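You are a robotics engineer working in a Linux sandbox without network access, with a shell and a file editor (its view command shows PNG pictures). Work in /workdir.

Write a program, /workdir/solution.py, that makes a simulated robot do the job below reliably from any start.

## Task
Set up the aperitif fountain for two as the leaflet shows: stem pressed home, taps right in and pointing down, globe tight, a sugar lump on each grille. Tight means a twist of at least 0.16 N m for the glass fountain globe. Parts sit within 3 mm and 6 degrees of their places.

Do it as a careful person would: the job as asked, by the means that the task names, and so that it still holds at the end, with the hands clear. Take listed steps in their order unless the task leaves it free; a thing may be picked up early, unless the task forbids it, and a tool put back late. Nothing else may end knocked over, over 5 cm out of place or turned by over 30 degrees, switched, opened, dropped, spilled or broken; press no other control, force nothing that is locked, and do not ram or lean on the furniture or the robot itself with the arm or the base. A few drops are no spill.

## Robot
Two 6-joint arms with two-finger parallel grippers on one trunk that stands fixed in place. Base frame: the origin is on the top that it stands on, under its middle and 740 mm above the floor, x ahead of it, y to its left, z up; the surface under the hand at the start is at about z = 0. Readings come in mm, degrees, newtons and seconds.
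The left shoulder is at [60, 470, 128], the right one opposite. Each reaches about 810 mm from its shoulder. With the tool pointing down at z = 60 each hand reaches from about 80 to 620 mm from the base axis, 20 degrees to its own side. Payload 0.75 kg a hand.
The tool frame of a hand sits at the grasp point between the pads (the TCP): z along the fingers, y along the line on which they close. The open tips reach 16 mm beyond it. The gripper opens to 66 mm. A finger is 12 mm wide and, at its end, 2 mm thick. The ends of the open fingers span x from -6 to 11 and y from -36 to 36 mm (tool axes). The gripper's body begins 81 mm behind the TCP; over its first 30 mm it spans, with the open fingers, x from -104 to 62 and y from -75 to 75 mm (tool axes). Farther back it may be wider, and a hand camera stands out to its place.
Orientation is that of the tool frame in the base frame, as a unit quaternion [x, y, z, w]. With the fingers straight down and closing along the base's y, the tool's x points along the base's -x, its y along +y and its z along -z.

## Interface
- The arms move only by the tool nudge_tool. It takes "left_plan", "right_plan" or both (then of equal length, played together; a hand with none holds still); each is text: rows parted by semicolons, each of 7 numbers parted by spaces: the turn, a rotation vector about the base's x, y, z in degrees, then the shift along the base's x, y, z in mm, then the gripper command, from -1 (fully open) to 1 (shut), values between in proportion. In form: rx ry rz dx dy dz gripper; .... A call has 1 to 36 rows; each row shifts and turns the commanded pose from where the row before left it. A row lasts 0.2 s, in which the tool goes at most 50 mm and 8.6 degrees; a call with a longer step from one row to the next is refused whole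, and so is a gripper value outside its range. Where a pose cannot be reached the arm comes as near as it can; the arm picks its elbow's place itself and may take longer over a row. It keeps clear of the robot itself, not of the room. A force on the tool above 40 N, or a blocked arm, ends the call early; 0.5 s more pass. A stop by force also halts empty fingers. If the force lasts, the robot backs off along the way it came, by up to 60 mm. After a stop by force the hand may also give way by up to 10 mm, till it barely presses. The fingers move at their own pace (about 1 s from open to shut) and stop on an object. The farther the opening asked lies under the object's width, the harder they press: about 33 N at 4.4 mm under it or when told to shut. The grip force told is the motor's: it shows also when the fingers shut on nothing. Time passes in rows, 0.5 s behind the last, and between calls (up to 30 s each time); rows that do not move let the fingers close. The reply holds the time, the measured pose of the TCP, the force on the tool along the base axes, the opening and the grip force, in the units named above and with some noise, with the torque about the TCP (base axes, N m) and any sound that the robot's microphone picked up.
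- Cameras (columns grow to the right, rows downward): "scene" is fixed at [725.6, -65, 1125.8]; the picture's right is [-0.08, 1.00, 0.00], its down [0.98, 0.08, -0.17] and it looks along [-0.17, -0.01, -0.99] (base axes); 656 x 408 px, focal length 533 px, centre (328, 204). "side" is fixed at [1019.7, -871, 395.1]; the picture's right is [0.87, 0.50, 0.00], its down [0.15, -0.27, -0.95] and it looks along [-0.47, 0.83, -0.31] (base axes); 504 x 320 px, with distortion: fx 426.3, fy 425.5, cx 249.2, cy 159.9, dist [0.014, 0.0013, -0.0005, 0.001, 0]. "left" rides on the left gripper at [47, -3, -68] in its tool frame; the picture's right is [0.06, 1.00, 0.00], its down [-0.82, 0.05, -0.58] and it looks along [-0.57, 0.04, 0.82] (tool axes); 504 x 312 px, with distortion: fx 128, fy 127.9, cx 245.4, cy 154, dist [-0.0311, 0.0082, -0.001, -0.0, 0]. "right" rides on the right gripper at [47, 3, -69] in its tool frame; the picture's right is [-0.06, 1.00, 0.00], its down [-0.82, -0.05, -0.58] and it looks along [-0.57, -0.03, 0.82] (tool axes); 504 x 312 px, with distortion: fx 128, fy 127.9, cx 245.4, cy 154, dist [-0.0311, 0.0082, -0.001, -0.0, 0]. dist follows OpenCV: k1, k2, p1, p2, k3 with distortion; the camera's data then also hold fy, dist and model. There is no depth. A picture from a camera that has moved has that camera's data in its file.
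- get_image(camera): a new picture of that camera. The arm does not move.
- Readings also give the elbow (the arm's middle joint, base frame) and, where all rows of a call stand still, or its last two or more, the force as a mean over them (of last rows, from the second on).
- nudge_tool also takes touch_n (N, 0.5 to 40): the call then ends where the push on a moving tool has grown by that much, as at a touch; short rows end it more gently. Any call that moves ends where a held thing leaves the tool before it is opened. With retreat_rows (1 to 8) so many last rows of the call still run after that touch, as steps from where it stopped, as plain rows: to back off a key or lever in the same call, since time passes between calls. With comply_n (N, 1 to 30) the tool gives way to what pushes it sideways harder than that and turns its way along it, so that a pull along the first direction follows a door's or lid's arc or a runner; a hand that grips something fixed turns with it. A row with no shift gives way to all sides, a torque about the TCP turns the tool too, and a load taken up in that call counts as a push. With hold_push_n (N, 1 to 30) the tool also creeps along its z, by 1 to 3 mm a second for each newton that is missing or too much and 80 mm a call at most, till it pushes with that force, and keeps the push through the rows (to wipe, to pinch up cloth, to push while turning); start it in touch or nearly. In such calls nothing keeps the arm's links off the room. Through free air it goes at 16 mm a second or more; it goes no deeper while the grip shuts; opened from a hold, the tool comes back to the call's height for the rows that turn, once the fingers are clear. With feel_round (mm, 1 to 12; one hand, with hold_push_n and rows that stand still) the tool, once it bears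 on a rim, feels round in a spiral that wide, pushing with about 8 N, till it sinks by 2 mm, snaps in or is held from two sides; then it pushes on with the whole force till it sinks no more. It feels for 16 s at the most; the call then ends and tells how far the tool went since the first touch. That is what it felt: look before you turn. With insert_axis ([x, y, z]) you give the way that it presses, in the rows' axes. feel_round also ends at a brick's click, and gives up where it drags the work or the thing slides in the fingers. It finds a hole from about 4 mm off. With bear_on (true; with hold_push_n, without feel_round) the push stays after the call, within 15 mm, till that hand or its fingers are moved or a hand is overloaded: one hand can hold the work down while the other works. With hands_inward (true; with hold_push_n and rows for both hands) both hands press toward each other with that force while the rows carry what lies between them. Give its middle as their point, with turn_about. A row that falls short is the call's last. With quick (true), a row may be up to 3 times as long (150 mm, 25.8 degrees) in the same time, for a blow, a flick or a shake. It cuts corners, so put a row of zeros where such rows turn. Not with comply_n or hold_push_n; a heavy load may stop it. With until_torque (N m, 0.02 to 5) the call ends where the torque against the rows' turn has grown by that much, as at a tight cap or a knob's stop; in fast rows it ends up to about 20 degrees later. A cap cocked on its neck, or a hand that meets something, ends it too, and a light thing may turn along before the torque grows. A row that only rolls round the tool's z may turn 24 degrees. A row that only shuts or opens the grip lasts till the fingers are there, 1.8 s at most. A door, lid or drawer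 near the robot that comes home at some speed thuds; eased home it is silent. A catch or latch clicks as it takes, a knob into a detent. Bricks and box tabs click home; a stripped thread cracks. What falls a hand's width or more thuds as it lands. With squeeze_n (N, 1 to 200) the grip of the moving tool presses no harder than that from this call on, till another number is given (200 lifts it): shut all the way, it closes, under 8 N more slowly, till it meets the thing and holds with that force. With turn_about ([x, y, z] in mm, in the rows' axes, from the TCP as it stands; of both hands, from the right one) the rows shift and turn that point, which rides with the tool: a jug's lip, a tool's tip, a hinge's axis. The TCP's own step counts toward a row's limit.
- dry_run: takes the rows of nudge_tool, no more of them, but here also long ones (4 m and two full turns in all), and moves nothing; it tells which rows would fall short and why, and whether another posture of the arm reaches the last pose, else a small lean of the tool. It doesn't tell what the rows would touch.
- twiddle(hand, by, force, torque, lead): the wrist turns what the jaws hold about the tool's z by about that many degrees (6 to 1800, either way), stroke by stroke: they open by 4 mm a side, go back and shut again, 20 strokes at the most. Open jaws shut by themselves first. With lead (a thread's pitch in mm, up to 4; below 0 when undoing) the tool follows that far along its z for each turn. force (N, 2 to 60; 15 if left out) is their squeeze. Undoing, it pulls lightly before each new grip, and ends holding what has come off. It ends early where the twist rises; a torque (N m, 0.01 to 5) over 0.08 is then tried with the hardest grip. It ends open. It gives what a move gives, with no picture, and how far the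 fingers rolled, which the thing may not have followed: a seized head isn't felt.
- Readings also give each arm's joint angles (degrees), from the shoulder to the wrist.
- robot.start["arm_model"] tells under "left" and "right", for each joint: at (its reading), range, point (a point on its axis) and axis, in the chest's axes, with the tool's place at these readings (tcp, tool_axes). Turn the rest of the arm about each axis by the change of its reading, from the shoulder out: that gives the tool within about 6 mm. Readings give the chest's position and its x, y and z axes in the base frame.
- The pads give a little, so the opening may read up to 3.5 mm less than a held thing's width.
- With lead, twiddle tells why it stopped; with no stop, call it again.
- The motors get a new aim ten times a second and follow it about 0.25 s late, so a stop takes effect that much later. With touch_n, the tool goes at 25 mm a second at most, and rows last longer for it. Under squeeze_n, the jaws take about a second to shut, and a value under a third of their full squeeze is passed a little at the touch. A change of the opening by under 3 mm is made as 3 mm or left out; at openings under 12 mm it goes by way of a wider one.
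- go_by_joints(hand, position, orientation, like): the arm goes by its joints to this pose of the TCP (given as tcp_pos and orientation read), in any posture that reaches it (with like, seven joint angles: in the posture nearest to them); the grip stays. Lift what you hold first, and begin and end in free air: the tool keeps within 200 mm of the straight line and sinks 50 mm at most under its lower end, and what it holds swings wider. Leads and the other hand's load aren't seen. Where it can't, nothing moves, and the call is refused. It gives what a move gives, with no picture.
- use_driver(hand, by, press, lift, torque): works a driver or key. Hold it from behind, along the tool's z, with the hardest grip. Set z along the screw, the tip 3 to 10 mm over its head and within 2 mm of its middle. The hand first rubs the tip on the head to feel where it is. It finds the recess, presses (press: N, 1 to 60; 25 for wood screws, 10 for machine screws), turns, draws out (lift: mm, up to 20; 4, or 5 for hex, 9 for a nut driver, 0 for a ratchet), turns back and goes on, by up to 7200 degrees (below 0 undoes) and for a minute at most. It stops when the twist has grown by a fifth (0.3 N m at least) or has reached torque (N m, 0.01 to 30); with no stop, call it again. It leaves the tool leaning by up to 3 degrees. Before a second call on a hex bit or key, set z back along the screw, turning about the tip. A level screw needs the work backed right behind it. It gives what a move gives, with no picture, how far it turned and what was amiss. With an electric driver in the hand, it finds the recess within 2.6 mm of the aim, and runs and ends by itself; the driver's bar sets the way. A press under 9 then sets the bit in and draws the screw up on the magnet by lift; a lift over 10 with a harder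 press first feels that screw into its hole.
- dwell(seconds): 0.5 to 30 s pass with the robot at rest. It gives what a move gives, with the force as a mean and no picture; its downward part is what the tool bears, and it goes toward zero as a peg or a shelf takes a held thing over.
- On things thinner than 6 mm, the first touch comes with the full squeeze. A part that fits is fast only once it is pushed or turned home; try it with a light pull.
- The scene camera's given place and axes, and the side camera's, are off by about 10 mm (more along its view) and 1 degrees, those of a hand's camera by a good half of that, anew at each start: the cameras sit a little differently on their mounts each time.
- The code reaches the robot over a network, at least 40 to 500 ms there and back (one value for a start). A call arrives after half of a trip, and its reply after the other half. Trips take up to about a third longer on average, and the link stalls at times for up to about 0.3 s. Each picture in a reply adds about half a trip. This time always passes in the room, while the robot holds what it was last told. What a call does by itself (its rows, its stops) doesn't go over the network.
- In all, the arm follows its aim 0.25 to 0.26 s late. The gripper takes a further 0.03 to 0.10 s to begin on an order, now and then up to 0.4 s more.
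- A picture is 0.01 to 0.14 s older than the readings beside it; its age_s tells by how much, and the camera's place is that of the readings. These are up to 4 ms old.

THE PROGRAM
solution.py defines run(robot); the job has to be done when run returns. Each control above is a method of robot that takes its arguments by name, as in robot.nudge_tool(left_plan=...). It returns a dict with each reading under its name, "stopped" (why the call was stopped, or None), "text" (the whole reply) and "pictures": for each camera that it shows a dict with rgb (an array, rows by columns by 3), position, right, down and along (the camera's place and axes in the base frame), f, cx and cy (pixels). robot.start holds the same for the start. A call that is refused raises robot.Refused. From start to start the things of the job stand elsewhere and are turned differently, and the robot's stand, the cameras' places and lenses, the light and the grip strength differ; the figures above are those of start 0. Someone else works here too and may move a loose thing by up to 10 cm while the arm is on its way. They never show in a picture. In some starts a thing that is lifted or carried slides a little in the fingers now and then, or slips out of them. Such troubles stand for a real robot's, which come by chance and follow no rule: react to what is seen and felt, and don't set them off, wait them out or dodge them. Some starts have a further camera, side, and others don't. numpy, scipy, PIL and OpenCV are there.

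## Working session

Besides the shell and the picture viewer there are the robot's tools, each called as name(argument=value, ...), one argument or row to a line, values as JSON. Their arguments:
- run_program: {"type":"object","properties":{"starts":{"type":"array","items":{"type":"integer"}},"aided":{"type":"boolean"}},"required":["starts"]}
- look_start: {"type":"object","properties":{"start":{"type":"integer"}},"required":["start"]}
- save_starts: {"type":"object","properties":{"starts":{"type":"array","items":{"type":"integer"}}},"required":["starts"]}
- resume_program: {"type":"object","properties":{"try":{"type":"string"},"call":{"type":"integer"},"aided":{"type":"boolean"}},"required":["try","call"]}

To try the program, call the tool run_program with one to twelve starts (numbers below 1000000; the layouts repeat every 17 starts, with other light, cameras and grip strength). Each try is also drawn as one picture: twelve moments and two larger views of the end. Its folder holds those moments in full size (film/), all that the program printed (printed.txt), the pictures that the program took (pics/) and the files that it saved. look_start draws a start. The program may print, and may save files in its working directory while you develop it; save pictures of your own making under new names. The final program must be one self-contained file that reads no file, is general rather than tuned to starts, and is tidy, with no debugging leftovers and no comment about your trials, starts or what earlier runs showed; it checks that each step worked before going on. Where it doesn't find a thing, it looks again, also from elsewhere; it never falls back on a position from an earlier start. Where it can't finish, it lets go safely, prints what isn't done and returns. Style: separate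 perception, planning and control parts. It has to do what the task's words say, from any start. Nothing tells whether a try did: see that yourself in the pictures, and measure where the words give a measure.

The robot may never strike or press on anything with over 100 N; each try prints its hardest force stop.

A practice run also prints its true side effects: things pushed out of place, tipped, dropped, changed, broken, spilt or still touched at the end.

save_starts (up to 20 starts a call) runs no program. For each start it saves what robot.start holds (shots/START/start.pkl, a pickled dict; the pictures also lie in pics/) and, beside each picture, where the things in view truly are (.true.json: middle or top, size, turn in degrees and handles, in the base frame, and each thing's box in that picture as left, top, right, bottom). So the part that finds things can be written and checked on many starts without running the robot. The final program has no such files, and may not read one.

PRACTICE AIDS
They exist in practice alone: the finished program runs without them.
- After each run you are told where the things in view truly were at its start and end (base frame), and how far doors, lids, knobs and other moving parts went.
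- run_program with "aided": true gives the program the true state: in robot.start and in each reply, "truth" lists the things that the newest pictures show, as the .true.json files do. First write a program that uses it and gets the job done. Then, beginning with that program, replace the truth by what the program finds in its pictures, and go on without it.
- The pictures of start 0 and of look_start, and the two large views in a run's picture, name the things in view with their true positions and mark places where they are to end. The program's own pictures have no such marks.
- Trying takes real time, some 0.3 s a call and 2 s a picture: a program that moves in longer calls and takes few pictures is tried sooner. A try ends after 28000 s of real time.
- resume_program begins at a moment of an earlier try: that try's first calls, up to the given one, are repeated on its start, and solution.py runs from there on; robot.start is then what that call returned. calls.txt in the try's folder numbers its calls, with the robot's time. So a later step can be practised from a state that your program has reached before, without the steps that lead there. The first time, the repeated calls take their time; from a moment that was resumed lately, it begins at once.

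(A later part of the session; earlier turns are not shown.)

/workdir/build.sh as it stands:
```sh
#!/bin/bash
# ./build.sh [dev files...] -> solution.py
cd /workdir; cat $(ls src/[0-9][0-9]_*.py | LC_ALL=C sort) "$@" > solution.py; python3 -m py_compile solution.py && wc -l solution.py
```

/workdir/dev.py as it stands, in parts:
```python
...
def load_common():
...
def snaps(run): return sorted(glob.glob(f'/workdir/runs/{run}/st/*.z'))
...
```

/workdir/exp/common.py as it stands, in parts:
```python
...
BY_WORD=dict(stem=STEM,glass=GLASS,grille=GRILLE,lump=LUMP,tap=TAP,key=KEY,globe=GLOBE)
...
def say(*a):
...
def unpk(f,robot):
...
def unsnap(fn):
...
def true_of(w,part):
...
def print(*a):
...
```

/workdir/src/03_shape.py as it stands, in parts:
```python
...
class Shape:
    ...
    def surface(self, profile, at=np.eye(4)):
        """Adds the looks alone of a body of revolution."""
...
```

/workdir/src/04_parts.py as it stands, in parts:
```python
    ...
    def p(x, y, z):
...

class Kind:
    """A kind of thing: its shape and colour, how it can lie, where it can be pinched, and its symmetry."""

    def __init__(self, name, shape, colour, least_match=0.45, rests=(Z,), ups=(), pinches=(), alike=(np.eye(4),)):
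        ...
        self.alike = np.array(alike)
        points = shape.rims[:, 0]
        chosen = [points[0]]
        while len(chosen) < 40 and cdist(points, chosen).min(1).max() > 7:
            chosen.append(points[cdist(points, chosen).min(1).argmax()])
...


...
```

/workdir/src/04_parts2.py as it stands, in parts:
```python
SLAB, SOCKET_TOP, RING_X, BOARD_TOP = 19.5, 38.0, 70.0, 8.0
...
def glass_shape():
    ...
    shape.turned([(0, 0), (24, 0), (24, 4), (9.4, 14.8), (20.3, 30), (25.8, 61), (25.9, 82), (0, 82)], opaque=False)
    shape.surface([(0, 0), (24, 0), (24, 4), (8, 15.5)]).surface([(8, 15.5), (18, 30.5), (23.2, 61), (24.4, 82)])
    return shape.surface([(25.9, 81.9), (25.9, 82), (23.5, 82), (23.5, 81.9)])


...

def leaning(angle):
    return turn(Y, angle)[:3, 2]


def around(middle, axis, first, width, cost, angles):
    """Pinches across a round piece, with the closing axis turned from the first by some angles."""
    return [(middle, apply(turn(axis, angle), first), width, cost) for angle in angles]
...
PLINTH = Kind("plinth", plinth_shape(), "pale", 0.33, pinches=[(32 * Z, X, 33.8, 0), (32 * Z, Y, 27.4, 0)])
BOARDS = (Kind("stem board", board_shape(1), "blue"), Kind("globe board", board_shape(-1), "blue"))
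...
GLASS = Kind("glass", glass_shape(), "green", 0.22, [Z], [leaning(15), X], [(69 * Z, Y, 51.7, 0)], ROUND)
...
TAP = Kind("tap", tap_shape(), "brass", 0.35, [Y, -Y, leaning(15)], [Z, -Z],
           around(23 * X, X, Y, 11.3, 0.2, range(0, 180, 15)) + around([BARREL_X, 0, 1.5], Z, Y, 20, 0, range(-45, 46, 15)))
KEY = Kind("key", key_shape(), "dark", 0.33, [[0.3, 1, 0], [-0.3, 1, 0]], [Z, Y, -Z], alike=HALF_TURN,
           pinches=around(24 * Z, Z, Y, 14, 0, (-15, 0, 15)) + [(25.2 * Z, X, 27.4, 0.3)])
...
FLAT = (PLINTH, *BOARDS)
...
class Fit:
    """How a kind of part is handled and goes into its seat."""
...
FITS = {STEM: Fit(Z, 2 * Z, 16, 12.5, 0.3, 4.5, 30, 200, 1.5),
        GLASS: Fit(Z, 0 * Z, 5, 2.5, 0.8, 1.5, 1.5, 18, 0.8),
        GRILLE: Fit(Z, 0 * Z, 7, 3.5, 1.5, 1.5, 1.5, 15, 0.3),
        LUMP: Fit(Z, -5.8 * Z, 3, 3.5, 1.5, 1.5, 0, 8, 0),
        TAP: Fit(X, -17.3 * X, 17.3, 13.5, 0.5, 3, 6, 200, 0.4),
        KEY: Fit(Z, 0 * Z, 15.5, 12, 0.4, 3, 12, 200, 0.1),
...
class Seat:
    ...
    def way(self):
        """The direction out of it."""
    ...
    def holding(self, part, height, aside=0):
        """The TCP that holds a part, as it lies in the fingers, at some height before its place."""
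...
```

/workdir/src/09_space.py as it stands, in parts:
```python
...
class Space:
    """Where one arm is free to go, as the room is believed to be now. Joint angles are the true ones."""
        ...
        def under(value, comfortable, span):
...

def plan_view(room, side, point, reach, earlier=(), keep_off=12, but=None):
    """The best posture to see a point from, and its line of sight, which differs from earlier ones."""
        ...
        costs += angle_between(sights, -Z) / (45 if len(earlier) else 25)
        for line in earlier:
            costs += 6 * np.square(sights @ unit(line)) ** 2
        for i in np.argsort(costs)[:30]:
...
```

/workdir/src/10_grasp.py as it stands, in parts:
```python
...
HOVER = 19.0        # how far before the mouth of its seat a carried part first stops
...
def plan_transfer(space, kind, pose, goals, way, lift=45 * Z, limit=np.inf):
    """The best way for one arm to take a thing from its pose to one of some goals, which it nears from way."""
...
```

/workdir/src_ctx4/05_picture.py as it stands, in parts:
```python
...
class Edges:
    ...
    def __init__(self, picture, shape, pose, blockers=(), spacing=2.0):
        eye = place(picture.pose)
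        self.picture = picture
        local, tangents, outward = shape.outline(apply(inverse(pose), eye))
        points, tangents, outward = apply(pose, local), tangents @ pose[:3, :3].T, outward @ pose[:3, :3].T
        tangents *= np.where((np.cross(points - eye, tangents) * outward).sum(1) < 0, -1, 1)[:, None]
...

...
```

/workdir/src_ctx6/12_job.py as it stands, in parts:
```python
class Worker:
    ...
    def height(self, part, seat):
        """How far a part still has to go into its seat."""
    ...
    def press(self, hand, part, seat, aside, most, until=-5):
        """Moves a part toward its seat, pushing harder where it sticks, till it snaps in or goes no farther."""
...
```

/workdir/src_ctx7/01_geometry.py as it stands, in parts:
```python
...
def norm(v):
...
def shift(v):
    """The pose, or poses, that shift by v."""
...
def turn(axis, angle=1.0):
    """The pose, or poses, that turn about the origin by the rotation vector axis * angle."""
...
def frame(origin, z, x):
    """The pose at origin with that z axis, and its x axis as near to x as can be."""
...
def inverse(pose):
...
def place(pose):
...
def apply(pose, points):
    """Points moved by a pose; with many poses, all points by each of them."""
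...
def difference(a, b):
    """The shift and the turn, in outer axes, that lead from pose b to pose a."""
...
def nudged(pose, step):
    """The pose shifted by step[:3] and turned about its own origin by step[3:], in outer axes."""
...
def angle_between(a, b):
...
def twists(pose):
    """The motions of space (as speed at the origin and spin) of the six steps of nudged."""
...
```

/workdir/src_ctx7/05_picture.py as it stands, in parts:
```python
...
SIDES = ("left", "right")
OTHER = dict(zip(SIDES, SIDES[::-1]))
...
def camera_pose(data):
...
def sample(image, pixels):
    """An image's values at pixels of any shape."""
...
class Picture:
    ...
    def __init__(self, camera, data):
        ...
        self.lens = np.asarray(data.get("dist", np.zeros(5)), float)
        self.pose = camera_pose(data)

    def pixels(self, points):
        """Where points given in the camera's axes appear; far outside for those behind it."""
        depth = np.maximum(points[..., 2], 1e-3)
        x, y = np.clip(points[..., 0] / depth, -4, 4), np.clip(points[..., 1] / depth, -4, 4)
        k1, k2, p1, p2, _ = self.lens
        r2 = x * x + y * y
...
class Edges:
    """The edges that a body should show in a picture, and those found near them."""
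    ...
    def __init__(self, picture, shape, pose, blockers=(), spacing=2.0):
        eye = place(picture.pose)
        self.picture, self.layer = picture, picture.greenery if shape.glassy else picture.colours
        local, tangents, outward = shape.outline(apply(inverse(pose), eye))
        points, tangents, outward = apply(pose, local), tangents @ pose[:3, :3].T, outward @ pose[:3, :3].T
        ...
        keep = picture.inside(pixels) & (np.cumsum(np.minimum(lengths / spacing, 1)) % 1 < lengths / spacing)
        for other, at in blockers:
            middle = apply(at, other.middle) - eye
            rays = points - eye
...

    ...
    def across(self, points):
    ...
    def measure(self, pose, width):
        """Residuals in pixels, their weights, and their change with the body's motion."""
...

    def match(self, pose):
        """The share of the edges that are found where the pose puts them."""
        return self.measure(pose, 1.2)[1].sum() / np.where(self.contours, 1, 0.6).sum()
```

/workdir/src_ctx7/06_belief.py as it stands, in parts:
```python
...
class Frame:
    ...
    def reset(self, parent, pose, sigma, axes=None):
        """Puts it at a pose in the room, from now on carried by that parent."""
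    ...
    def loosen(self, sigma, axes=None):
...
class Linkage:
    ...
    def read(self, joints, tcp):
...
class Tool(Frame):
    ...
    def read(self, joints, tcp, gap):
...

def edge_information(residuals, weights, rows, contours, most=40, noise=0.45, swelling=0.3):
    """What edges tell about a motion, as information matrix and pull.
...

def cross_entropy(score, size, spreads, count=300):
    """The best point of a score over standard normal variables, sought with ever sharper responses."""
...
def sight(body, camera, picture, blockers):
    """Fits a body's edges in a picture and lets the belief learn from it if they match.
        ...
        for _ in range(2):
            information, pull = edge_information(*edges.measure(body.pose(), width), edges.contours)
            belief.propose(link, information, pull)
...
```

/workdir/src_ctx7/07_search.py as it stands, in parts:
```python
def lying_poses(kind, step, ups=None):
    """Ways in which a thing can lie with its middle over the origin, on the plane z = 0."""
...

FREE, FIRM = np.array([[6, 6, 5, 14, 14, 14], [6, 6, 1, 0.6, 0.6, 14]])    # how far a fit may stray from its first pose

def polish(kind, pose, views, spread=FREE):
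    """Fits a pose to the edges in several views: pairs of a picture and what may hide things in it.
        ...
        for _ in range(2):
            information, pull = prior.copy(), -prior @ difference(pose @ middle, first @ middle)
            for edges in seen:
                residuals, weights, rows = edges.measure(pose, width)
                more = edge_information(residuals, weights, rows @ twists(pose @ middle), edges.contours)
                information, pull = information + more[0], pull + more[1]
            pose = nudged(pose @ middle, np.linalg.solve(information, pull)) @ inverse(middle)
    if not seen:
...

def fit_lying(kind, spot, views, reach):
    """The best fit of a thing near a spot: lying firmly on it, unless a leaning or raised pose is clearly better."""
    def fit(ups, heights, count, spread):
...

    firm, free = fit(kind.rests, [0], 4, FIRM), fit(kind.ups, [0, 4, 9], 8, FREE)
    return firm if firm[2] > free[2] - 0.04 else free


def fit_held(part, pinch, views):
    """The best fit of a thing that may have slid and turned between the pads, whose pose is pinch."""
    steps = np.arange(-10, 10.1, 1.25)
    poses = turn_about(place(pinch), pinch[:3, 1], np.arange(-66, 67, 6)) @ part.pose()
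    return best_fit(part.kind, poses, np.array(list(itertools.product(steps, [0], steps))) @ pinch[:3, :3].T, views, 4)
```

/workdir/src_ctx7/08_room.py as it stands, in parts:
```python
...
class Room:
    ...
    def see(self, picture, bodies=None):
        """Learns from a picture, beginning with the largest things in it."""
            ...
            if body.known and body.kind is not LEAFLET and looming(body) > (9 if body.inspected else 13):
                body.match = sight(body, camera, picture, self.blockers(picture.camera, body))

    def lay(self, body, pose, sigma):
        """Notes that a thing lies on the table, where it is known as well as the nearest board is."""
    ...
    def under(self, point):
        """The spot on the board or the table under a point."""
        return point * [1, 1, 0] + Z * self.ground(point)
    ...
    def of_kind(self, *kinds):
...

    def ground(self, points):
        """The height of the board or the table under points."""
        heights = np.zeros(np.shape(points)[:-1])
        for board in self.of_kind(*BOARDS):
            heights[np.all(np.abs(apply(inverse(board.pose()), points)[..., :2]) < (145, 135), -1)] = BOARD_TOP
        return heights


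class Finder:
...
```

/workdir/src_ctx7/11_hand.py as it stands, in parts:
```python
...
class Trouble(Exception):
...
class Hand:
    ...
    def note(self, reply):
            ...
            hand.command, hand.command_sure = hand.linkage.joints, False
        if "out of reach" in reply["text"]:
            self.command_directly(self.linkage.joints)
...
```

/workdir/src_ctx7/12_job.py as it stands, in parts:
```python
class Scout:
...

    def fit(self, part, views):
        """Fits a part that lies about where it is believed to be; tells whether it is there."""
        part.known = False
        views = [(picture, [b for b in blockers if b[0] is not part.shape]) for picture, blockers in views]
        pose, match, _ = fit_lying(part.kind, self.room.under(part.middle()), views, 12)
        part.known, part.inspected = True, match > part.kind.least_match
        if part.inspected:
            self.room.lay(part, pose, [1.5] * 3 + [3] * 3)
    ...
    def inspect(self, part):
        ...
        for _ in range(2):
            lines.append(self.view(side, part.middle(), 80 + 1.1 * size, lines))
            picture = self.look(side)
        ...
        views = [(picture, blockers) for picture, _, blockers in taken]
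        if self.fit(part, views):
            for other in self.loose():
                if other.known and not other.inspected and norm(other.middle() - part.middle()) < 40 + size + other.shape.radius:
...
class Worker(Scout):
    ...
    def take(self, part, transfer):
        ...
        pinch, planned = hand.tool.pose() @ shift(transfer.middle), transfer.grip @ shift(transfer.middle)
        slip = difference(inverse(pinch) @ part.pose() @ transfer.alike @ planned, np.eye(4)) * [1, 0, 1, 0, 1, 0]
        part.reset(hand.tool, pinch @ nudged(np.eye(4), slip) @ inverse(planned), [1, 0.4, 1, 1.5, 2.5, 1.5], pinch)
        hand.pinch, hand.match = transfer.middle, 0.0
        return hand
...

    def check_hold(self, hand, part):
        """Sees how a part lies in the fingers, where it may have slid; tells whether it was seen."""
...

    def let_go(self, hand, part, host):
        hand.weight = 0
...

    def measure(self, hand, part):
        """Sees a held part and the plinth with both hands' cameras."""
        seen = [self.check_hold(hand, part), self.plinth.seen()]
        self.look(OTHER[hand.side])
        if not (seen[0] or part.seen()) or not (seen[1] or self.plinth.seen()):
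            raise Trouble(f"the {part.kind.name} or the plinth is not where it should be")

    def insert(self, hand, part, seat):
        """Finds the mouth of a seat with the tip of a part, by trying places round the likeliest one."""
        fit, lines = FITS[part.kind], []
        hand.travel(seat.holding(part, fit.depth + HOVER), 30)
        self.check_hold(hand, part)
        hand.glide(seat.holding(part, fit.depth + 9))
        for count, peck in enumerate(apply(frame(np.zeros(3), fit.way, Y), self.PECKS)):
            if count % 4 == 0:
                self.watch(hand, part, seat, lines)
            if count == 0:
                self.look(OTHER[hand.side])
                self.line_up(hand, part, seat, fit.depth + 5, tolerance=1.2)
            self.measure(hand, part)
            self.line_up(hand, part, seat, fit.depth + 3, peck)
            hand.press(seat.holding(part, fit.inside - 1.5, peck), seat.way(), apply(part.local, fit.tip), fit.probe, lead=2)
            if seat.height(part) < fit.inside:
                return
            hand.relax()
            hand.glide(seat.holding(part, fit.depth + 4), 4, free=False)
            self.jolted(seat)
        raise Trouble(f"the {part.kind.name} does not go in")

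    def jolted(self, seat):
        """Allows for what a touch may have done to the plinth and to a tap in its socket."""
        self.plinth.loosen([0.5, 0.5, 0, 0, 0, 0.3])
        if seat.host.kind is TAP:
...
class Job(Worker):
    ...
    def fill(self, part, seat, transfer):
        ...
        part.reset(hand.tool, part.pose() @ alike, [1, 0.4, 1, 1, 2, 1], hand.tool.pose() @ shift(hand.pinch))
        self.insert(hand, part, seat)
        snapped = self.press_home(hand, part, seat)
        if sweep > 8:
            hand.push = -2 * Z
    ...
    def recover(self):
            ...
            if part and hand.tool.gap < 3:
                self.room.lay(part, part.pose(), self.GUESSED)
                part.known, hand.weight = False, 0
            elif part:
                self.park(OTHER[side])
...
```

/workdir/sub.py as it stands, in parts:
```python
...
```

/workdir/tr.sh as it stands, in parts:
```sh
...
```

```bash
cd /workdir && cat f1.py f2.py | head -70; cat h3.py | head -40
```

```text
# dataset of close-up view pairs for all kinds -> v/fits.pkl
exec(open('/workdir/g5.py').read().split("if __name__")[0])
D=[]
for run in sys.argv[1:]:
    for word,kind in BY_WORD.items():
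        seen={}
        for run,n,fs,t,tilt,e in pairs(run,word):
            k=tuple(t); seen[k]=seen.get(k,0)+1
            if seen[k]>3 or t[2]>62: continue
            vs=[]
            for f in fs:
                room,P,T=unsnap(f); room.see(P,[b for b in room.bodies if b.kind is not kind or b.inspected and norm(b.middle()-e)>40])
                me=min(room.of_kind(kind),key=lambda b:norm(b.middle()-e)); me.known=False
                lm=room.landmark(e); vs.append((P,inverse(lm.pose())@P.pose,room.blockers(P.camera)))
            for P,p,b in vs:
                P.pose=lm.pose()@p; P.rgb=P.rgb.astype(np.uint8)
            tt=min((x for x in T if 'size' in x),key=lambda x:norm(x['centre']-t))
            D.append((run,n,word,t+offset(room,T,t),tilt,tt['yaw'],room.under(e),[(P,b) for P,p,b in vs]))
Pk(open('v/fits.pkl','wb')).dump(D); print(len(D))
exec(open('/workdir/dev.py').read()); load_common()
D=unpk('v/fits.pkl',None)
for run,n,word,t,tilt,yaw,spot,vs in D:
    if len(sys.argv)>1 and word not in sys.argv[1:]: continue
    for P,b in vs: P.rgb=P.rgb.astype(np.float32)
    kind=BY_WORD[word]; t0=time.time(); sp=t*[1,1,0]+Z*spot[2]+[4,-4,0]
    pose,m,sc=fit_lying(kind,sp,vs,12)
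    print(run[:3]+'.'+run[9:],n,word,'err',(apply(pose,kind.shape.middle)-t).round(1),'tilt %d/%.1f'%(tilt,angle_between(pose[:3,2],Z)),'m %.2f %.2f'%(m,sc),'%.1fs'%(time.time()-t0),flush=True)
    for P,b in vs:
        for k in ('tints','standout','colours','greenery','hues'): P.__dict__.pop(k,None)
exec(open('/workdir/dev.py').read()); load_common()
D=unpk('v/gl1.pkl',None)
for d in D:
    P=d[6]; P.rgb=P.rgb.astype(np.float32); P.greenery; P.standout
    for k in ('tints',): P.__dict__.pop(k)
    P.rgb=P.rgb[:1]
def model(foot,bowl,ro,ri):
    shape = Shape(1.5, shade=1, glassy=True).turned([(0, 0), (24, 0), (24, 4), (9.4, 14.8), (20.3, 30), (25.8, 61), (25.9, 82), (0, 82)], opaque=False)
    GLASS.shape=shape.surface(foot).surface(bowl).surface([(ro, 81.9), (ro, 82), (ri, 82), (ri, 81.9)]).finish()
def test(stats=True):
    rows=[];F=[]
    for run,n,t,tilt,held,pose,P,b in D:
        if tilt>1: continue
        p0=shift(t-41*Z); p,m,_=polish(GLASS,p0,[(P,b)],np.array([3,3,.05,.3,.3,1.]))
        E=Edges(P,GLASS.shape,p,b)
        if m<0.25 or E.count<40: continue
        E.search(3); s=E.strengths[:,0]; r=E.offsets[:,0]*norm(apply(p,E.local)-place(P.pose))/P.focal[0]
        rows+=[(held,l[2],norm(l[:2]),rr,ss) for l,rr,ss in zip(E.local,r,s)]
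        q,m2,_=polish(GLASS,p,[(P,b)],np.array([3,3,3,4,4,1.])); view=angle_between(t-place(P.pose),-Z)
        F.append([held,view,*(apply(q,41*Z)-apply(p,41*Z)),angle_between(q[:3,2],Z),m,m2,norm(place(q)[:2]-place(p)[:2])])
    R=np.array(rows); F=np.array(F)
    for h in (1,0) if stats else ():
      for lo,hi,rl,rh in ((-1,.1,0,99),(.1,4.1,0,99),(4.1,15,0,99),(15,22,0,99),(22,31,0,99),(31,45,0,99),(45,61.1,0,99),(61.1,72,0,99),(72,81.8,0,99),(81.99,83,0,24.6),(81.99,83,24.6,99)):
        k=(R[:,0]==h)&(R[:,1]>lo)&(R[:,1]<=hi)&(R[:,2]>rl)&(R[:,2]<rh)
        if k.sum()>20: print('held',h,'z',lo,hi,rl,'n',k.sum(),'res',np.quantile(R[k&(R[:,4]>4),3],[.25,.5,.75]),'strength',np.quantile(R[k,4],[.25,.5,.75]).round(0))
    for h in (1,0):
        k=F[:,0]==h; print('held',h,'n',k.sum(),'dz',np.quantile(F[k,4],[0,.1,.5,.9,1]),'tilt',np.quantile(F[k,5],[.5,.9,1]),'foot',np.quantile(F[k,8],[.5,.9,1]),'match',np.quantile(F[k,7],[0,.1,.5]))
    return F
if __name__=='__main__':
    test()
```

```bash
cd /workdir && export OMP_NUM_THREADS=1 && python3 - <<'E'
from sub import sub
import re
# glass
sub("surface([(8, 15.5), (18, 30.5), (23.2, 61), (24.4, 82)])","surface([(8, 15.5), (17.6, 30.5), (23.2, 61), (24, 72), (25.3, 82)])")
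s=open('src/06_belief.py').read()
a=s.index('def edge_information'); b=s.index('def cross_entropy'); s=s[:a]+s[b:]
s=s.replace("edge_information(*edges.measure(body.pose(), width), edges.contours)","edges.information(body.pose(), width)")
open('src/06_belief.py','w').write(s)
sub('''    def match(self, pose):
''','''    def information(self, pose, width, most=40, swelling=0.3):
        """What the edges tell about the body's motion, as information matrix and pull.

        Edges next to each other share their errors, so no more than some of them count; and the
        whole contour may look swollen or shrunk by blur.
        """
        residuals, weights, rows = self.measure(pose, width)
        weights = weights * min(1, most / max(weights.sum(), 1e-6)) / self.noise ** 2
        rows = np.column_stack([rows, self.contours])
        information, pull = rows.T @ (rows * weights[:, None]), rows.T @ (weights * residuals)
        share = information[:-1, -1] / (information[-1, -1] + swelling ** -2)
        return information[:-1, :-1] - np.outer(share, information[-1, :-1]), pull[:-1] - share * pull[-1]

    def match(self, pose):
''')
sub("        self.picture, self.layer = picture, picture.greenery if shape.glassy else picture.colours\n",
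    "        self.picture = picture\n        self.layer, self.noise = (picture.greenery, 0.75) if shape.glassy else (picture.colours, 0.45)\n")
sub('''        for other, at in blockers:
            middle = apply''','''        if shape.glassy:    # its tint tells only before the table
            keep &= angle_between(points - eye, -Z) < 76
        for other, at in blockers:
            middle = apply''')
sub('''            information, pull = prior.copy(), -prior @ difference(pose @ middle, first @ middle)
            for edges in seen:
                residuals, weights, rows = edges.measure(pose, width)
                more = edge_information(residuals, weights, rows @ twists(pose @ middle), edges.contours)
                information, pull = information + more[0], pull + more[1]
''','''            information, pull, steps = prior, -prior @ difference(pose @ middle, first @ middle), twists(pose @ middle)
            for more, further in (edges.information(pose, width) for edges in seen):
                information, pull = information + steps.T @ more @ steps, pull + steps.T @ further
''')
sub("FREE, FIRM = np.array([[6, 6, 5, 14, 14, 14], [6, 6, 1, 0.6, 0.6, 14]])    # how far a fit may stray from its first pose",
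    "# How far a fit may stray from its first pose.\nFREE, FIRM, STILL = np.array([[6, 6, 5, 14, 14, 14], [6, 6, 1, 0.6, 0.6, 14], [0.2] * 6])")
sub('''    firm, free = fit(kind.rests, [0], 4, FIRM), fit(kind.ups, [0, 4, 9], 8, FREE)
    return firm if firm[2] > free[2] - 0.04 else free
''','''    firm, free = fit(kind.rests, [0], 4, FIRM), fit(kind.ups, [0, 4, 9], 8, FREE)
    best = firm if firm[2] > free[2] - 0.04 else free
    if tumbled and best[1] < kind.least_match + 0.15:
        anyhow = fit(kind.leanings, [0, 6], 12, FREE)
        best = best if best[2] > anyhow[2] - 0.06 else anyhow
    return best


def tinge(kind, pose, views):
    """How much of a thing's own colour there is just inside its contour."""
    hues = []
    for picture, blockers in views:
        edges = Edges(picture, kind.shape, pose, blockers)
        hues.extend(sample(picture.hues[kind.colour], edges.pixels - 2 * edges.normals)[edges.contours] if edges.count else [])
    return np.mean(hues or 0)
''')
sub("def fit_lying(kind, spot, views, reach):","def fit_lying(kind, spot, views, reach, tumbled=False):")
sub('''        points = shape.rims[:, 0]
        chosen = [points[0]]
''','''        self.leanings = []          # directions all round, one for all that are alike
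        for up in (turn(Z, bearing)[:3, :3] @ leaning(tilt) for tilt in range(0, 181, 20) for bearing in range(0, 360, 15)):
            if all(angle_between(self.alike[:, :3, :3] @ up, other).min() > (19 if len(alike) > 4 else 27) for other in self.leanings):
                self.leanings.append(up)
        points = shape.rims[:, 0]
        chosen = [points[0]]
''')
sub('''def leaning(angle):
    return turn(Y, angle)[:3, 2]


''','')
sub('''class Kind:
''','''def leaning(angle):
    return turn(Y, angle)[:3, 2]


class Kind:
''')
sub('''    def ground(self, points):
        """The height of the board or the table under points."""
        heights = np.zeros(np.shape(points)[:-1])
        for board in self.of_kind(*BOARDS):
            heights[np.all(np.abs(apply(inverse(board.pose()), points)[..., :2]) < (145, 135), -1)] = BOARD_TOP
        return heights
''','''    def ground(self, points):
        """The height of the plinth, a board or the table under points."""
        heights = np.zeros(np.shape(points)[:-1])
        for body in self.of_kind(*FLAT):
            half, top = ((125, 60), SLAB) if body.kind is PLINTH else ((145, 135), BOARD_TOP)
            heights[np.all(np.abs(apply(inverse(body.pose()), points)[..., :2]) < half, -1)] = top
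        return heights
''')
sub('"""The spot on the board or the table under a point."""','"""The spot on the ground under a point."""')
sub('''                body.match = sight(body, camera, picture, self.blockers(picture.camera, body))
''','''                body.match = sight(body, camera, picture, self.blockers(picture.camera, body))
            picture.matches[body] = body.match or 0
''')
sub('''        self.pose = camera_pose(data)

''','''        self.pose = camera_pose(data)
        self.matches = {}   # for each thing that was sought in it, the share of its edges that were found

    def shows(self, body):
        return self.matches.get(body, 0) > body.kind.least_match

''')
sub("def plan_view(room, side, point, reach, earlier=(), keep_off=12, but=None):","def plan_view(room, side, point, reach, earlier=(), keep_off=12, but=None):")
sub('''        for line in earlier:
            costs += 6''','''        if but is not None and but.shape.glassy:
            costs += 2 * (angle_between(sights, -Z) > 58)
        for line in earlier:
            costs += 6''')
E
cat > f3.py <<'E'
exec(open('/workdir/dev.py').read()); load_common()
print({k.name:len(k.leanings) for k in BY_WORD.values()})
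D=unpk('v/fits.pkl',None); R={}
for run,n,word,t,tilt,yaw,spot,vs in D:
    for P,b in vs: P.rgb=P.rgb.astype(np.float32)
    kind=BY_WORD[word]; sp=t*[1,1,0]+Z*spot[2]+[4,-4,0]
    pose,m,sc=fit_lying(kind,sp,vs,12); R.setdefault(word,[]).append((round(float(norm(apply(pose,kind.shape.middle)-t)),1),round(float(m),2),round(float(tinge(kind,pose,vs)),2)))
    for P,b in vs:
        for k in ('tints','standout','colours','greenery','hues'): P.__dict__.pop(k,None)
for k,v in R.items(): print(k,' '.join('%s/%s/%s'%x for x in v))
for n in (679,695,674,667):
    fs=[f for f in snaps('024_start1') if int(f.split('/')[-1][:4])<=n][-2:]; vs=[]
    for f in fs:
        room,P,T=unsnap(f); P.matches={}; room.see(P); vs.append((P,room.blockers(P.camera)))
    k=[b for b in room.of_kind(KEY) if not b.known][0]
    t=time.time(); pose,m,sc=fit_lying(KEY,room.under(k.middle()),vs,12,True); print(n,m,tinge(KEY,pose,vs),time.time()-t)
fs=[f for f in snaps('024_start5') if int(f.split('/')[-1][:4])<=274][-2:]; vs=[]
for f in fs:
    room,P,T=unsnap(f); P.matches={}; room.see(P); vs.append((P,room.blockers(P.camera)))
k=[b for b in room.of_kind(GLASS) if not b.known][0]
t=time.time(); pose,m,sc=fit_lying(GLASS,room.under(k.middle()),vs,12,True); print(m,tinge(GLASS,pose,vs),apply(pose,41*Z),angle_between(pose[:3,2],Z),time.time()-t)
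E
python3 f3.py 2>&1 | cut -c1-420
```

```text
{'stem': 17, 'glass': 10, 'grille': 10, 'sugar lump': 9, 'tap': 33, 'key': 17, 'globe': 10}
stem 2.6/0.53/0.92 2.5/0.49/0.82 2.1/0.38/0.76 1.2/0.59/0.85
glass 1.8/0.36/0.78 1.1/0.38/0.87 0.6/0.38/0.72 1.2/0.47/0.8 1.1/0.5/0.96 1.2/0.51/0.95 9.8/0.31/0.94 14.1/0.29/0.93 19.7/0.21/0.94 1.3/0.54/0.83 0.4/0.37/0.88 1.5/0.34/0.72 1.1/0.29/0.78 1.9/0.5/0.89 0.4/0.35/0.73 0.6/0.37/0.71 0.8/0.38/0.73 0.7/0.39/0.61 1.1/0.38/0.74 1.1/0.38/0.71 1.0/0.31/0.6 1.0/0.35/0.69 1.0/0.37/0.65 0.4/0.33/0.63 0.6/0.41/0.79 1.3/0.32/0.74 0.6/0.37/0.64 0.9/0.35/0.71 0.7/0.31/0.67 0.1/0.3/0.
tap 1.6/0.59/0.93 1.1/0.52/0.97 0.8/0.5/0.95 0.7/0.62/0.95 0.8/0.48/0.89 2.9/0.53/0.94 2.6/0.51/0.89 1.0/0.57/0.95
key 0.7/0.52/0.83 0.9/0.31/0.78 1.1/0.38/0.68
globe 2.5/0.67/0.81 1.2/0.63/0.74 6.3/0.48/0.87 0.9/0.61/0.72
grille 1.8/0.87/0.89 1.0/0.77/0.81 0.9/0.82/0.77 1.0/0.73/0.72 1.0/0.74/0.73 0.9/0.77/0.67 0.9/0.75/0.68
lump 2.0/0.75/0.98 1.1/0.76/0.99 0.7/0.83/0.95 0.6/0.74/0.78 1.4/0.68/0.97 1.0/0.7/1.0 2.1/0.69/1.0 1.1/0.72/0.93
679 0.29609335509062445 0.118775584 4.16302490234375
695 0.3226692327202444 0.038778767 5.9848644733428955
674 0.08323773781375442 0.0 4.761331081390381
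667 0.12247834971259973 0.0 4.2367167472839355
0.33098925263563006 0.91556644 [303.49  24.53  41.17] 66.7109101378855 2.478806495666504
```

```bash
cd /workdir && export OMP_NUM_THREADS=1 && python3 - <<'E'
from sub import sub
sub('''    def fit(self, part, views):
''','''    def fit(self, part, views, tumbled=False):
''')
sub('''        pose, match, _ = fit_lying(part.kind, self.room.under(part.middle()), views, 12)
        part.known, part.inspected = True, match > part.kind.least_match
''','''        pose, match, _ = fit_lying(part.kind, self.room.under(part.middle()), views, 12, tumbled)
        part.known, part.inspected = True, match > part.kind.least_match and tinge(part.kind, pose, views) > 0.4
''')
sub("        if self.fit(part, views):\n","        if self.fit(part, views, tumbled=True):\n")
sub("lines.append(self.view(side, part.middle(), 80 + 1.1 * size, lines))","lines.append(self.view(side, part.middle(), 80 + 1.1 * size, lines, but=part))")
s=open('src/12_job.py').read()
a=s.index('    def check_hold'); b=s.index('    def let_go')
s=s[:a]+'''    def check_hold(self, hand, part, across=False):
        """Sees how a part lies in the fingers, where it may have slid; gives the pictures.

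        How far it is from the hand's own camera is best told by the other hand's, which looks across.
        """
        if hand.tool.gap < 3:
            raise Trouble(f"the {part.kind.name} slipped out of the fingers")
        pinch = hand.tool.pose() @ shift(hand.pinch)
        part.loosen([1, 0.1, 1, 0.5, 2, 0.5], pinch)
        pictures = [self.look(hand.side)]
        if across:
            line = part.middle() - place(pictures[0].pose)
            part.loosen([0, 0, 50 / part.shape.radius, 0, 0, 0], frame(place(pinch), line, pinch[:3, 1]))
            pictures.append(self.look(OTHER[hand.side]))
        if not all(picture.shows(part) for picture in pictures) or pictures[0].matches[part] < hand.match - 0.12:
            self.refit_held(hand, part, pictures)
        hand.match = pictures[0].matches[part] if pictures[0].shows(part) else hand.match
        return pictures

    def refit_held(self, hand, part, pictures):
        """Seeks a part all over the pads, and takes the new fit if it is clearly the better one."""
        pinch = hand.tool.pose() @ shift(hand.pinch)
        for picture in pictures:
            picture.pose = self.room.cameras[picture.camera].pose()
        views = [(picture, self.room.blockers(picture.camera, part)) for picture in pictures]
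        pose, match, merit = fit_held(part, pinch, views)
        if match > part.kind.least_match and merit > polish(part.kind, part.pose(), views, STILL)[2] + 0.06:
            part.reset(hand.tool, slid(part.pose(), pose, pinch), [1.5, 0.5, 1.5, 1.5, 3, 1.5], pinch)
            for picture in pictures:
                self.room.see(picture, [part])

'''+s[b:]
a=s.index('    def measure'); b=s.index('    def jolted')
s=s[:a]+'''    def measure(self, hand, part):
        """Sees a held part and the plinth with both hands' cameras."""
        pictures = self.check_hold(hand, part, across=True)
        for body in (part, self.plinth):
            if not any(picture.shows(body) for picture in pictures):
                raise Trouble(f"the {body.kind.name} is not where it should be")

    def insert(self, hand, part, seat):
        """Tries places round the likeliest one till a part goes into its seat; tells whether it snapped in."""
        fit, lines = FITS[part.kind], []
        hand.travel(seat.holding(part, fit.depth + HOVER), 30)
        self.check_hold(hand, part)
        hand.glide(seat.holding(part, fit.depth + 11))
        for count, peck in enumerate(apply(frame(np.zeros(3), fit.way, Y), self.PECKS)):
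            if count % 4 == 0:
                self.watch(hand, part, seat, lines)
            if count == 0:
                self.measure(hand, part)
                self.line_up(hand, part, seat, fit.depth + 5, tolerance=1.2)
            self.measure(hand, part)
            self.line_up(hand, part, seat, fit.depth + 3, peck)
            hand.press(seat.holding(part, fit.inside - 1.5, peck), seat.way(), apply(part.local, fit.tip), fit.probe, lead=2)
            if seat.height(part) < fit.inside:
                snapped = self.press_home(hand, part, seat)
                if snapped or seat.height(part) < fit.thread + 4:
                    return snapped
            hand.relax()
            hand.glide(seat.holding(part, fit.depth + 5), 4, free=False)
            self.jolted(seat)
        raise Trouble(f"the {part.kind.name} does not go in")

'''+s[b:]
open('src/12_job.py','w').write(s)
sub('''        self.insert(hand, part, seat)
        snapped = self.press_home(hand, part, seat)
''','''        snapped = self.insert(hand, part, seat)
''')
sub('''        slip = difference(inverse(pinch) @ part.pose() @ transfer.alike @ planned, np.eye(4)) * [1, 0, 1, 0, 1, 0]
        part.reset(hand.tool, pinch @ nudged(np.eye(4), slip) @ inverse(planned), [1, 0.4, 1, 1.5, 2.5, 1.5], pinch)
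''','''        pose = slid(pinch @ inverse(planned), part.pose() @ transfer.alike, pinch)
        part.reset(hand.tool, pose, [1, 0.4, 1, 1.5, 2.5, 1.5], pinch)
''')
sub('''def fit_held(part, pinch, views):''','''def slid(pose, toward, pinch):
    """A pose moved toward another as far as sliding and turning between the pads allows, whose pose is pinch."""
    slip = difference(inverse(pinch) @ toward @ inverse(pose) @ pinch, np.eye(4)) * [1, 0, 1, 0, 1, 0]
    return pinch @ nudged(np.eye(4), slip) @ inverse(pinch) @ pose


def fit_held(part, pinch, views):''')
sub("GLASS: Fit(Z, 0 * Z, 5, 2.5, 0.8, 1.5, 1.5, 18, 0.8)","GLASS: Fit(Z, 0 * Z, 5, 2.5, 0.8, 3, 1.5, 18, 0.8)")
sub('''                self.room.lay(part, part.pose(), self.GUESSED)
                part.known, hand.weight = False, 0
''','''                self.room.lay(part, shift(self.room.under(part.middle())) @ lying_poses(part.kind, 360)[0], self.GUESSED)
                hand.weight = 0
''')
sub('''        if "out of reach" in reply["text"]:''','''        if "left the tool" in reply["text"]:
            raise Trouble(f"what the {self.side} hand held slipped out of it")
        if "out of reach" in reply["text"]:''')
E
cat > exp/p1.py <<'E'

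def main(w):
    taps=[s for s in w.seats if s.kind is TAP]
    park=w.park; 
    if os.path.exists('/workdir/exp/skip.txt'): pass
    w.park(*SIDES)
    best=None
    for order in (SIDES,SIDES[::-1]):
        plans=[plan_transfer(Space(w.room,side,[s.part,*[b for b in w.room.bodies if b.kind is KEY and b.parent is s.part]][:1],alone=True),TAP,s.part.pose(),s.pose()[None],3*s.way(),3*s.way()) for side,s in zip(order,taps)]
        say('plans',[p.cost for p in plans])
        if best is None or sum(p.cost for p in plans)<sum(p.cost for p in best): best=plans
    w.park=lambda *a:None
    hands=[w.take(s.part,p) for s,p in zip(taps,best)]
    for f in (4,8,12,16,20,24,28):
        for h,s in zip(hands,taps):
            h.push_point=apply(s.part.local,FITS[TAP].tip); h.push=-f*s.way(); h.heard=''
            h.glide(shift(-1.0*s.way())@s.holding(s.part,s.height(s.part),0) if f>4 else shift(-2*s.way())@h.tool.pose(),3,free=False)
            say('PUSH',f,h.side,'h',float(s.height(s.part)),h.heard)
    for f in (20,12,4):
        for h,s in zip(hands,taps):
            h.push=-f*s.way(); h.glide(h.tool.pose(),3,free=False)
    for h,s in zip(hands,taps): h.relax()
    for h,s in zip(hands,taps): w.let_go(h,s.part,s.host)
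    w.park=park; w.park(*SIDES); w.look('scene')
    for s in taps: say('TAP',*true_of(w,s.part))
    w.run()
E
echo /workdir/runs/024_start1/ck/0582_next.pkl > exp/resume.txt; ./build.sh exp/common.py exp/p1.py
```

```text
2669 solution.py
```

```bash
cd /workdir && sed -i 's/^def main(w):$/def main(w):\n    if not w.seats: return w.run()/' exp/p1.py && ./build.sh exp/common.py exp/p1.py
```

```text
2670 solution.py
```

resume_program(
  try="024_start1",
  call=582,
  aided=true,
)

```text
start 1: the program ran to its end; ended at 1819 s after 164 calls; force stops 1, the hardest at 44 N; side effects: none; picture: runs/025_start1/film.png
truly, at the start (base frame, mm): marble fountain plinth middle [471.0, -81.0, 19.0], turned -163.0 degrees; aperitif glass middle [643.0, -234.0, 49.0], turned 56.0 degrees; sugar grille middle [654.0, -476.0, 16.0], turned 126.0 degrees; sugar lump middle [573.0, -494.0, 14.0], turned 40.0 degrees; brass fountain tap middle [545.0, -421.0, 18.0], turned -175.0 degrees; black tap key middle [409.0, -442.0, 23.0], turned -176.0 degrees; aperitif glass middle [662.0, 139.0, 46.0], turned -93.0 degrees; sugar grille middle [595.0, 298.0, 16.0], turned 170.0 degrees; sugar lump middle [633.0, 357.0, 14.0], turned -133.0 degrees; brass fountain tap middle [524.0, 248.0, 18.0], turned 93.0 degrees; black tap key middle [587.0, 366.0, 23.0], turned -85.0 degrees; fountain stem middle [402.0, 153.0, 20.0], turned -179.0 degrees; glass fountain globe middle [468.0, -272.0, 60.0], turned 168.0 degrees; aperitif fountain leaflet middle [184.0, -23.0, 133.0], turned 96.0 degrees; board with fountain stem middle [524.0, 253.0, 15.0], turned 82.0 degrees; board with fountain globe middle [526.0, -360.0, 15.0], turned 91.0 degrees
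truly, at the end (base frame, mm): marble fountain plinth middle [470.0, -65.0, 19.0], turned -161.0 degrees; aperitif glass middle [404.0, -88.0, 61.0], turned 30.0 degrees; sugar grille middle [404.0, -89.0, 103.0], turned -100.0 degrees; sugar lump middle [404.0, -90.0, 110.0], turned -162.0 degrees; brass fountain tap middle [430.0, -79.0, 159.0], turned -160.0 degrees; black tap key middle [403.0, -89.0, 176.0], turned -157.0 degrees; aperitif glass middle [535.0, -43.0, 61.0], turned -164.0 degrees; sugar grille middle [535.0, -43.0, 103.0], turned -160.0 degrees; sugar lump middle [534.0, -43.0, 110.0], turned 20.0 degrees; brass fountain tap middle [513.0, -51.0, 159.0], turned 18.0 degrees; black tap key middle [466.0, 329.0, 23.0], turned 143.0 degrees; fountain stem middle [470.0, -65.0, 104.0], turned 19.0 degrees; glass fountain globe middle [468.0, -272.0, 60.0], turned 168.0 degrees; aperitif fountain leaflet middle [184.0, -23.0, 133.0], turned 96.0 degrees; board with fountain globe middle [526.0, -360.0, 15.0], turned 91.0 degrees; board with fountain stem middle [524.0, 253.0, 15.0], turned 82.0 degrees
Trouble: the plinth is not where it should be.
Trouble: the plinth is nowhere to be seen.
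Trouble: the plinth is nowhere to be seen.
Trouble: the plinth is nowhere to be seen.
```

```bash
cd /workdir; ./tr.sh 025 1 190 | head -60; grep -A1 "glide" runs/025_start1/trace.txt | grep -B1 PUSH | grep glide | cut -c1-125
```

```text
plans [np.float64(1.4653076912515892), np.float64(0.23900917015223797)]
plans [np.float64(1.126125044659373), np.float64(0.20057681427303864)]
PUSH 4 right h 0.63 
PUSH 4 left h 0.29 
PUSH 8 right h 0.29 
PUSH 8 left h 0.19 
PUSH 12 right h 0.24 
PUSH 12 left h 0 
PUSH 16 right h -1.23 
PUSH 16 left h 0.06 
PUSH 20 right h -5.69 
PUSH 20 left h -0.23 
PUSH 24 right h -9.75 
PUSH 24 left h -2.27 
PUSH 28 right h -9.46 
PUSH 28 left h -11.33 
TAP [430, -79, 159] -160 2 est [431.64 -71.03 156.68] -161.55 1.75
TAP [513, -51, 159] 18 2 est [493.96 -52.19 159.57] 11.78 1.76
choose key left cost 2.86 width 27.40 tilt 58.31 xup -0.85
lifted 642 key [-1.4 0.5 3. 0.7 -1.1 1.2] 0.42 [589, 364, 68] -86 1 est [584.96 371.61 67.91] 89.03 1.87
!!!! Trouble: the plinth is not where it should be.
 pressed 660 left 4.57 push 1.50 
put down 663 [464, 328, 45] 143 2 est [458.54 333.27 21.97] 139.84 0.31
!!!! Trouble: the plinth is nowhere to be seen.
!!!! Trouble: the plinth is nowhere to be seen.
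!!!! Trouble: the plinth is nowhere to be seen.
Traceback (most recent call last):
<run_path>.Trouble: the plinth is nowhere to be seen

During handling of the above exception, another exception occurred:

Traceback (most recent call last):
RuntimeError: dev stop

    glide 600 r miss [-1.5 -0.7 -0.1 -0.1  0.1  0.3] push 4.00 F [-12.8 -11.5  -0.4] T [ 0.04 -0.07 -0.04] gap 9.30 sur [-0.1
    glide 601 l miss [ 1.7  0.7 -0.3 -0.  -0.   0. ] push 4.00 F [13.6 -7.6  1.1] T [ 0.03 -0.01 -0.08] gap 9.00 sur [ 0.35 -
    glide 602 r miss [-0.9  0.6 -1.  -0.1 -0.  -0. ] push 8.00 F [-18.5 -11.1  -0.3] T [ 0.05 -0.14 -0.04] gap 9.00 sur [-0.2
    glide 603 l miss [ 0.5  0.9 -0.3 -0.3  0.3  0.1] push 8.00 F [18.8 -5.1 -0.3] T [ 0.04  0.04 -0.12] gap 9.00 sur [ 0.29 -
    glide 604 r miss [-1.3  1.  -0.7 -0.  -0.   0.1] push 12.00 F [-17.6  -6.3  -1.5] T [-0.18  0.13 -0.06] gap 9.00 sur [-0.
    glide 605 l miss [ 0.4  1.4 -0.1 -0.1  0.1 -0.2] push 12.00 F [13.3  2.7 -2.5] T [ 0.01 -0.1   0.15] gap 9.00 sur [ 0.37 
    glide 606 r miss [-0.2  1.9 -1.2  0.3 -0.1  0. ] push 16.00 F [-26.5 -13.4   0. ] T [-0.04  0.01 -0.08] gap 9.00 sur [-0.
    glide 607 l miss [ 0.7  1.8 -0.   0.1 -0.1 -0.2] push 16.00 F [12.6  7.1 -1.7] T [ 0.03 -0.13  0.22] gap 9.00 sur [ 0.47 
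    glide 608 r miss [ 2.6  2.9 -2.4  0.6 -0.8  0.3] push 20.00 F [-24.7 -12.6  -0.9] T [ 0.15 -0.07 -0.12] gap 8.40 sur [-0.
    glide 609 l miss [ 0.2  2.1 -0.  -0.2  0.3 -0.6] push 20.00 F [27.8 -3.3 -0.8] T [ 0.11 -0.13  0.27] gap 8.70 sur [ 0.55 
    glide 610 r miss [ 1.4  4.5 -2.1  0.8 -1.   0.2] push 24.00 F [-31.  -14.2  -0.9] T [-0.05 -0.25 -0.2 ] gap 8.40 sur [-0.
    glide 611 l miss [-3.7  3.6  0.3 -0.1  1.2 -1.9] push 24.00 F [15.7  7.6  0.4] T [ 0.    0.02 -0.12] gap 8.70 sur [ 0.81 
    glide 612 r miss [-2.6  4.4 -2.   1.1 -0.8  0.8] push 28.00 F [-5.9 -1.8  4.3] T [ 0.14 -0.45 -0.09] gap 8.40 sur [2.66 1
    glide 613 l miss [-8.5  2.1 -0.4 -0.3  1.1 -3.9] push 28.00 F [19.5  3.8 -6.3] T [ 0.07  0.01 -0.26] gap 8.40 sur [ 0.86 
```

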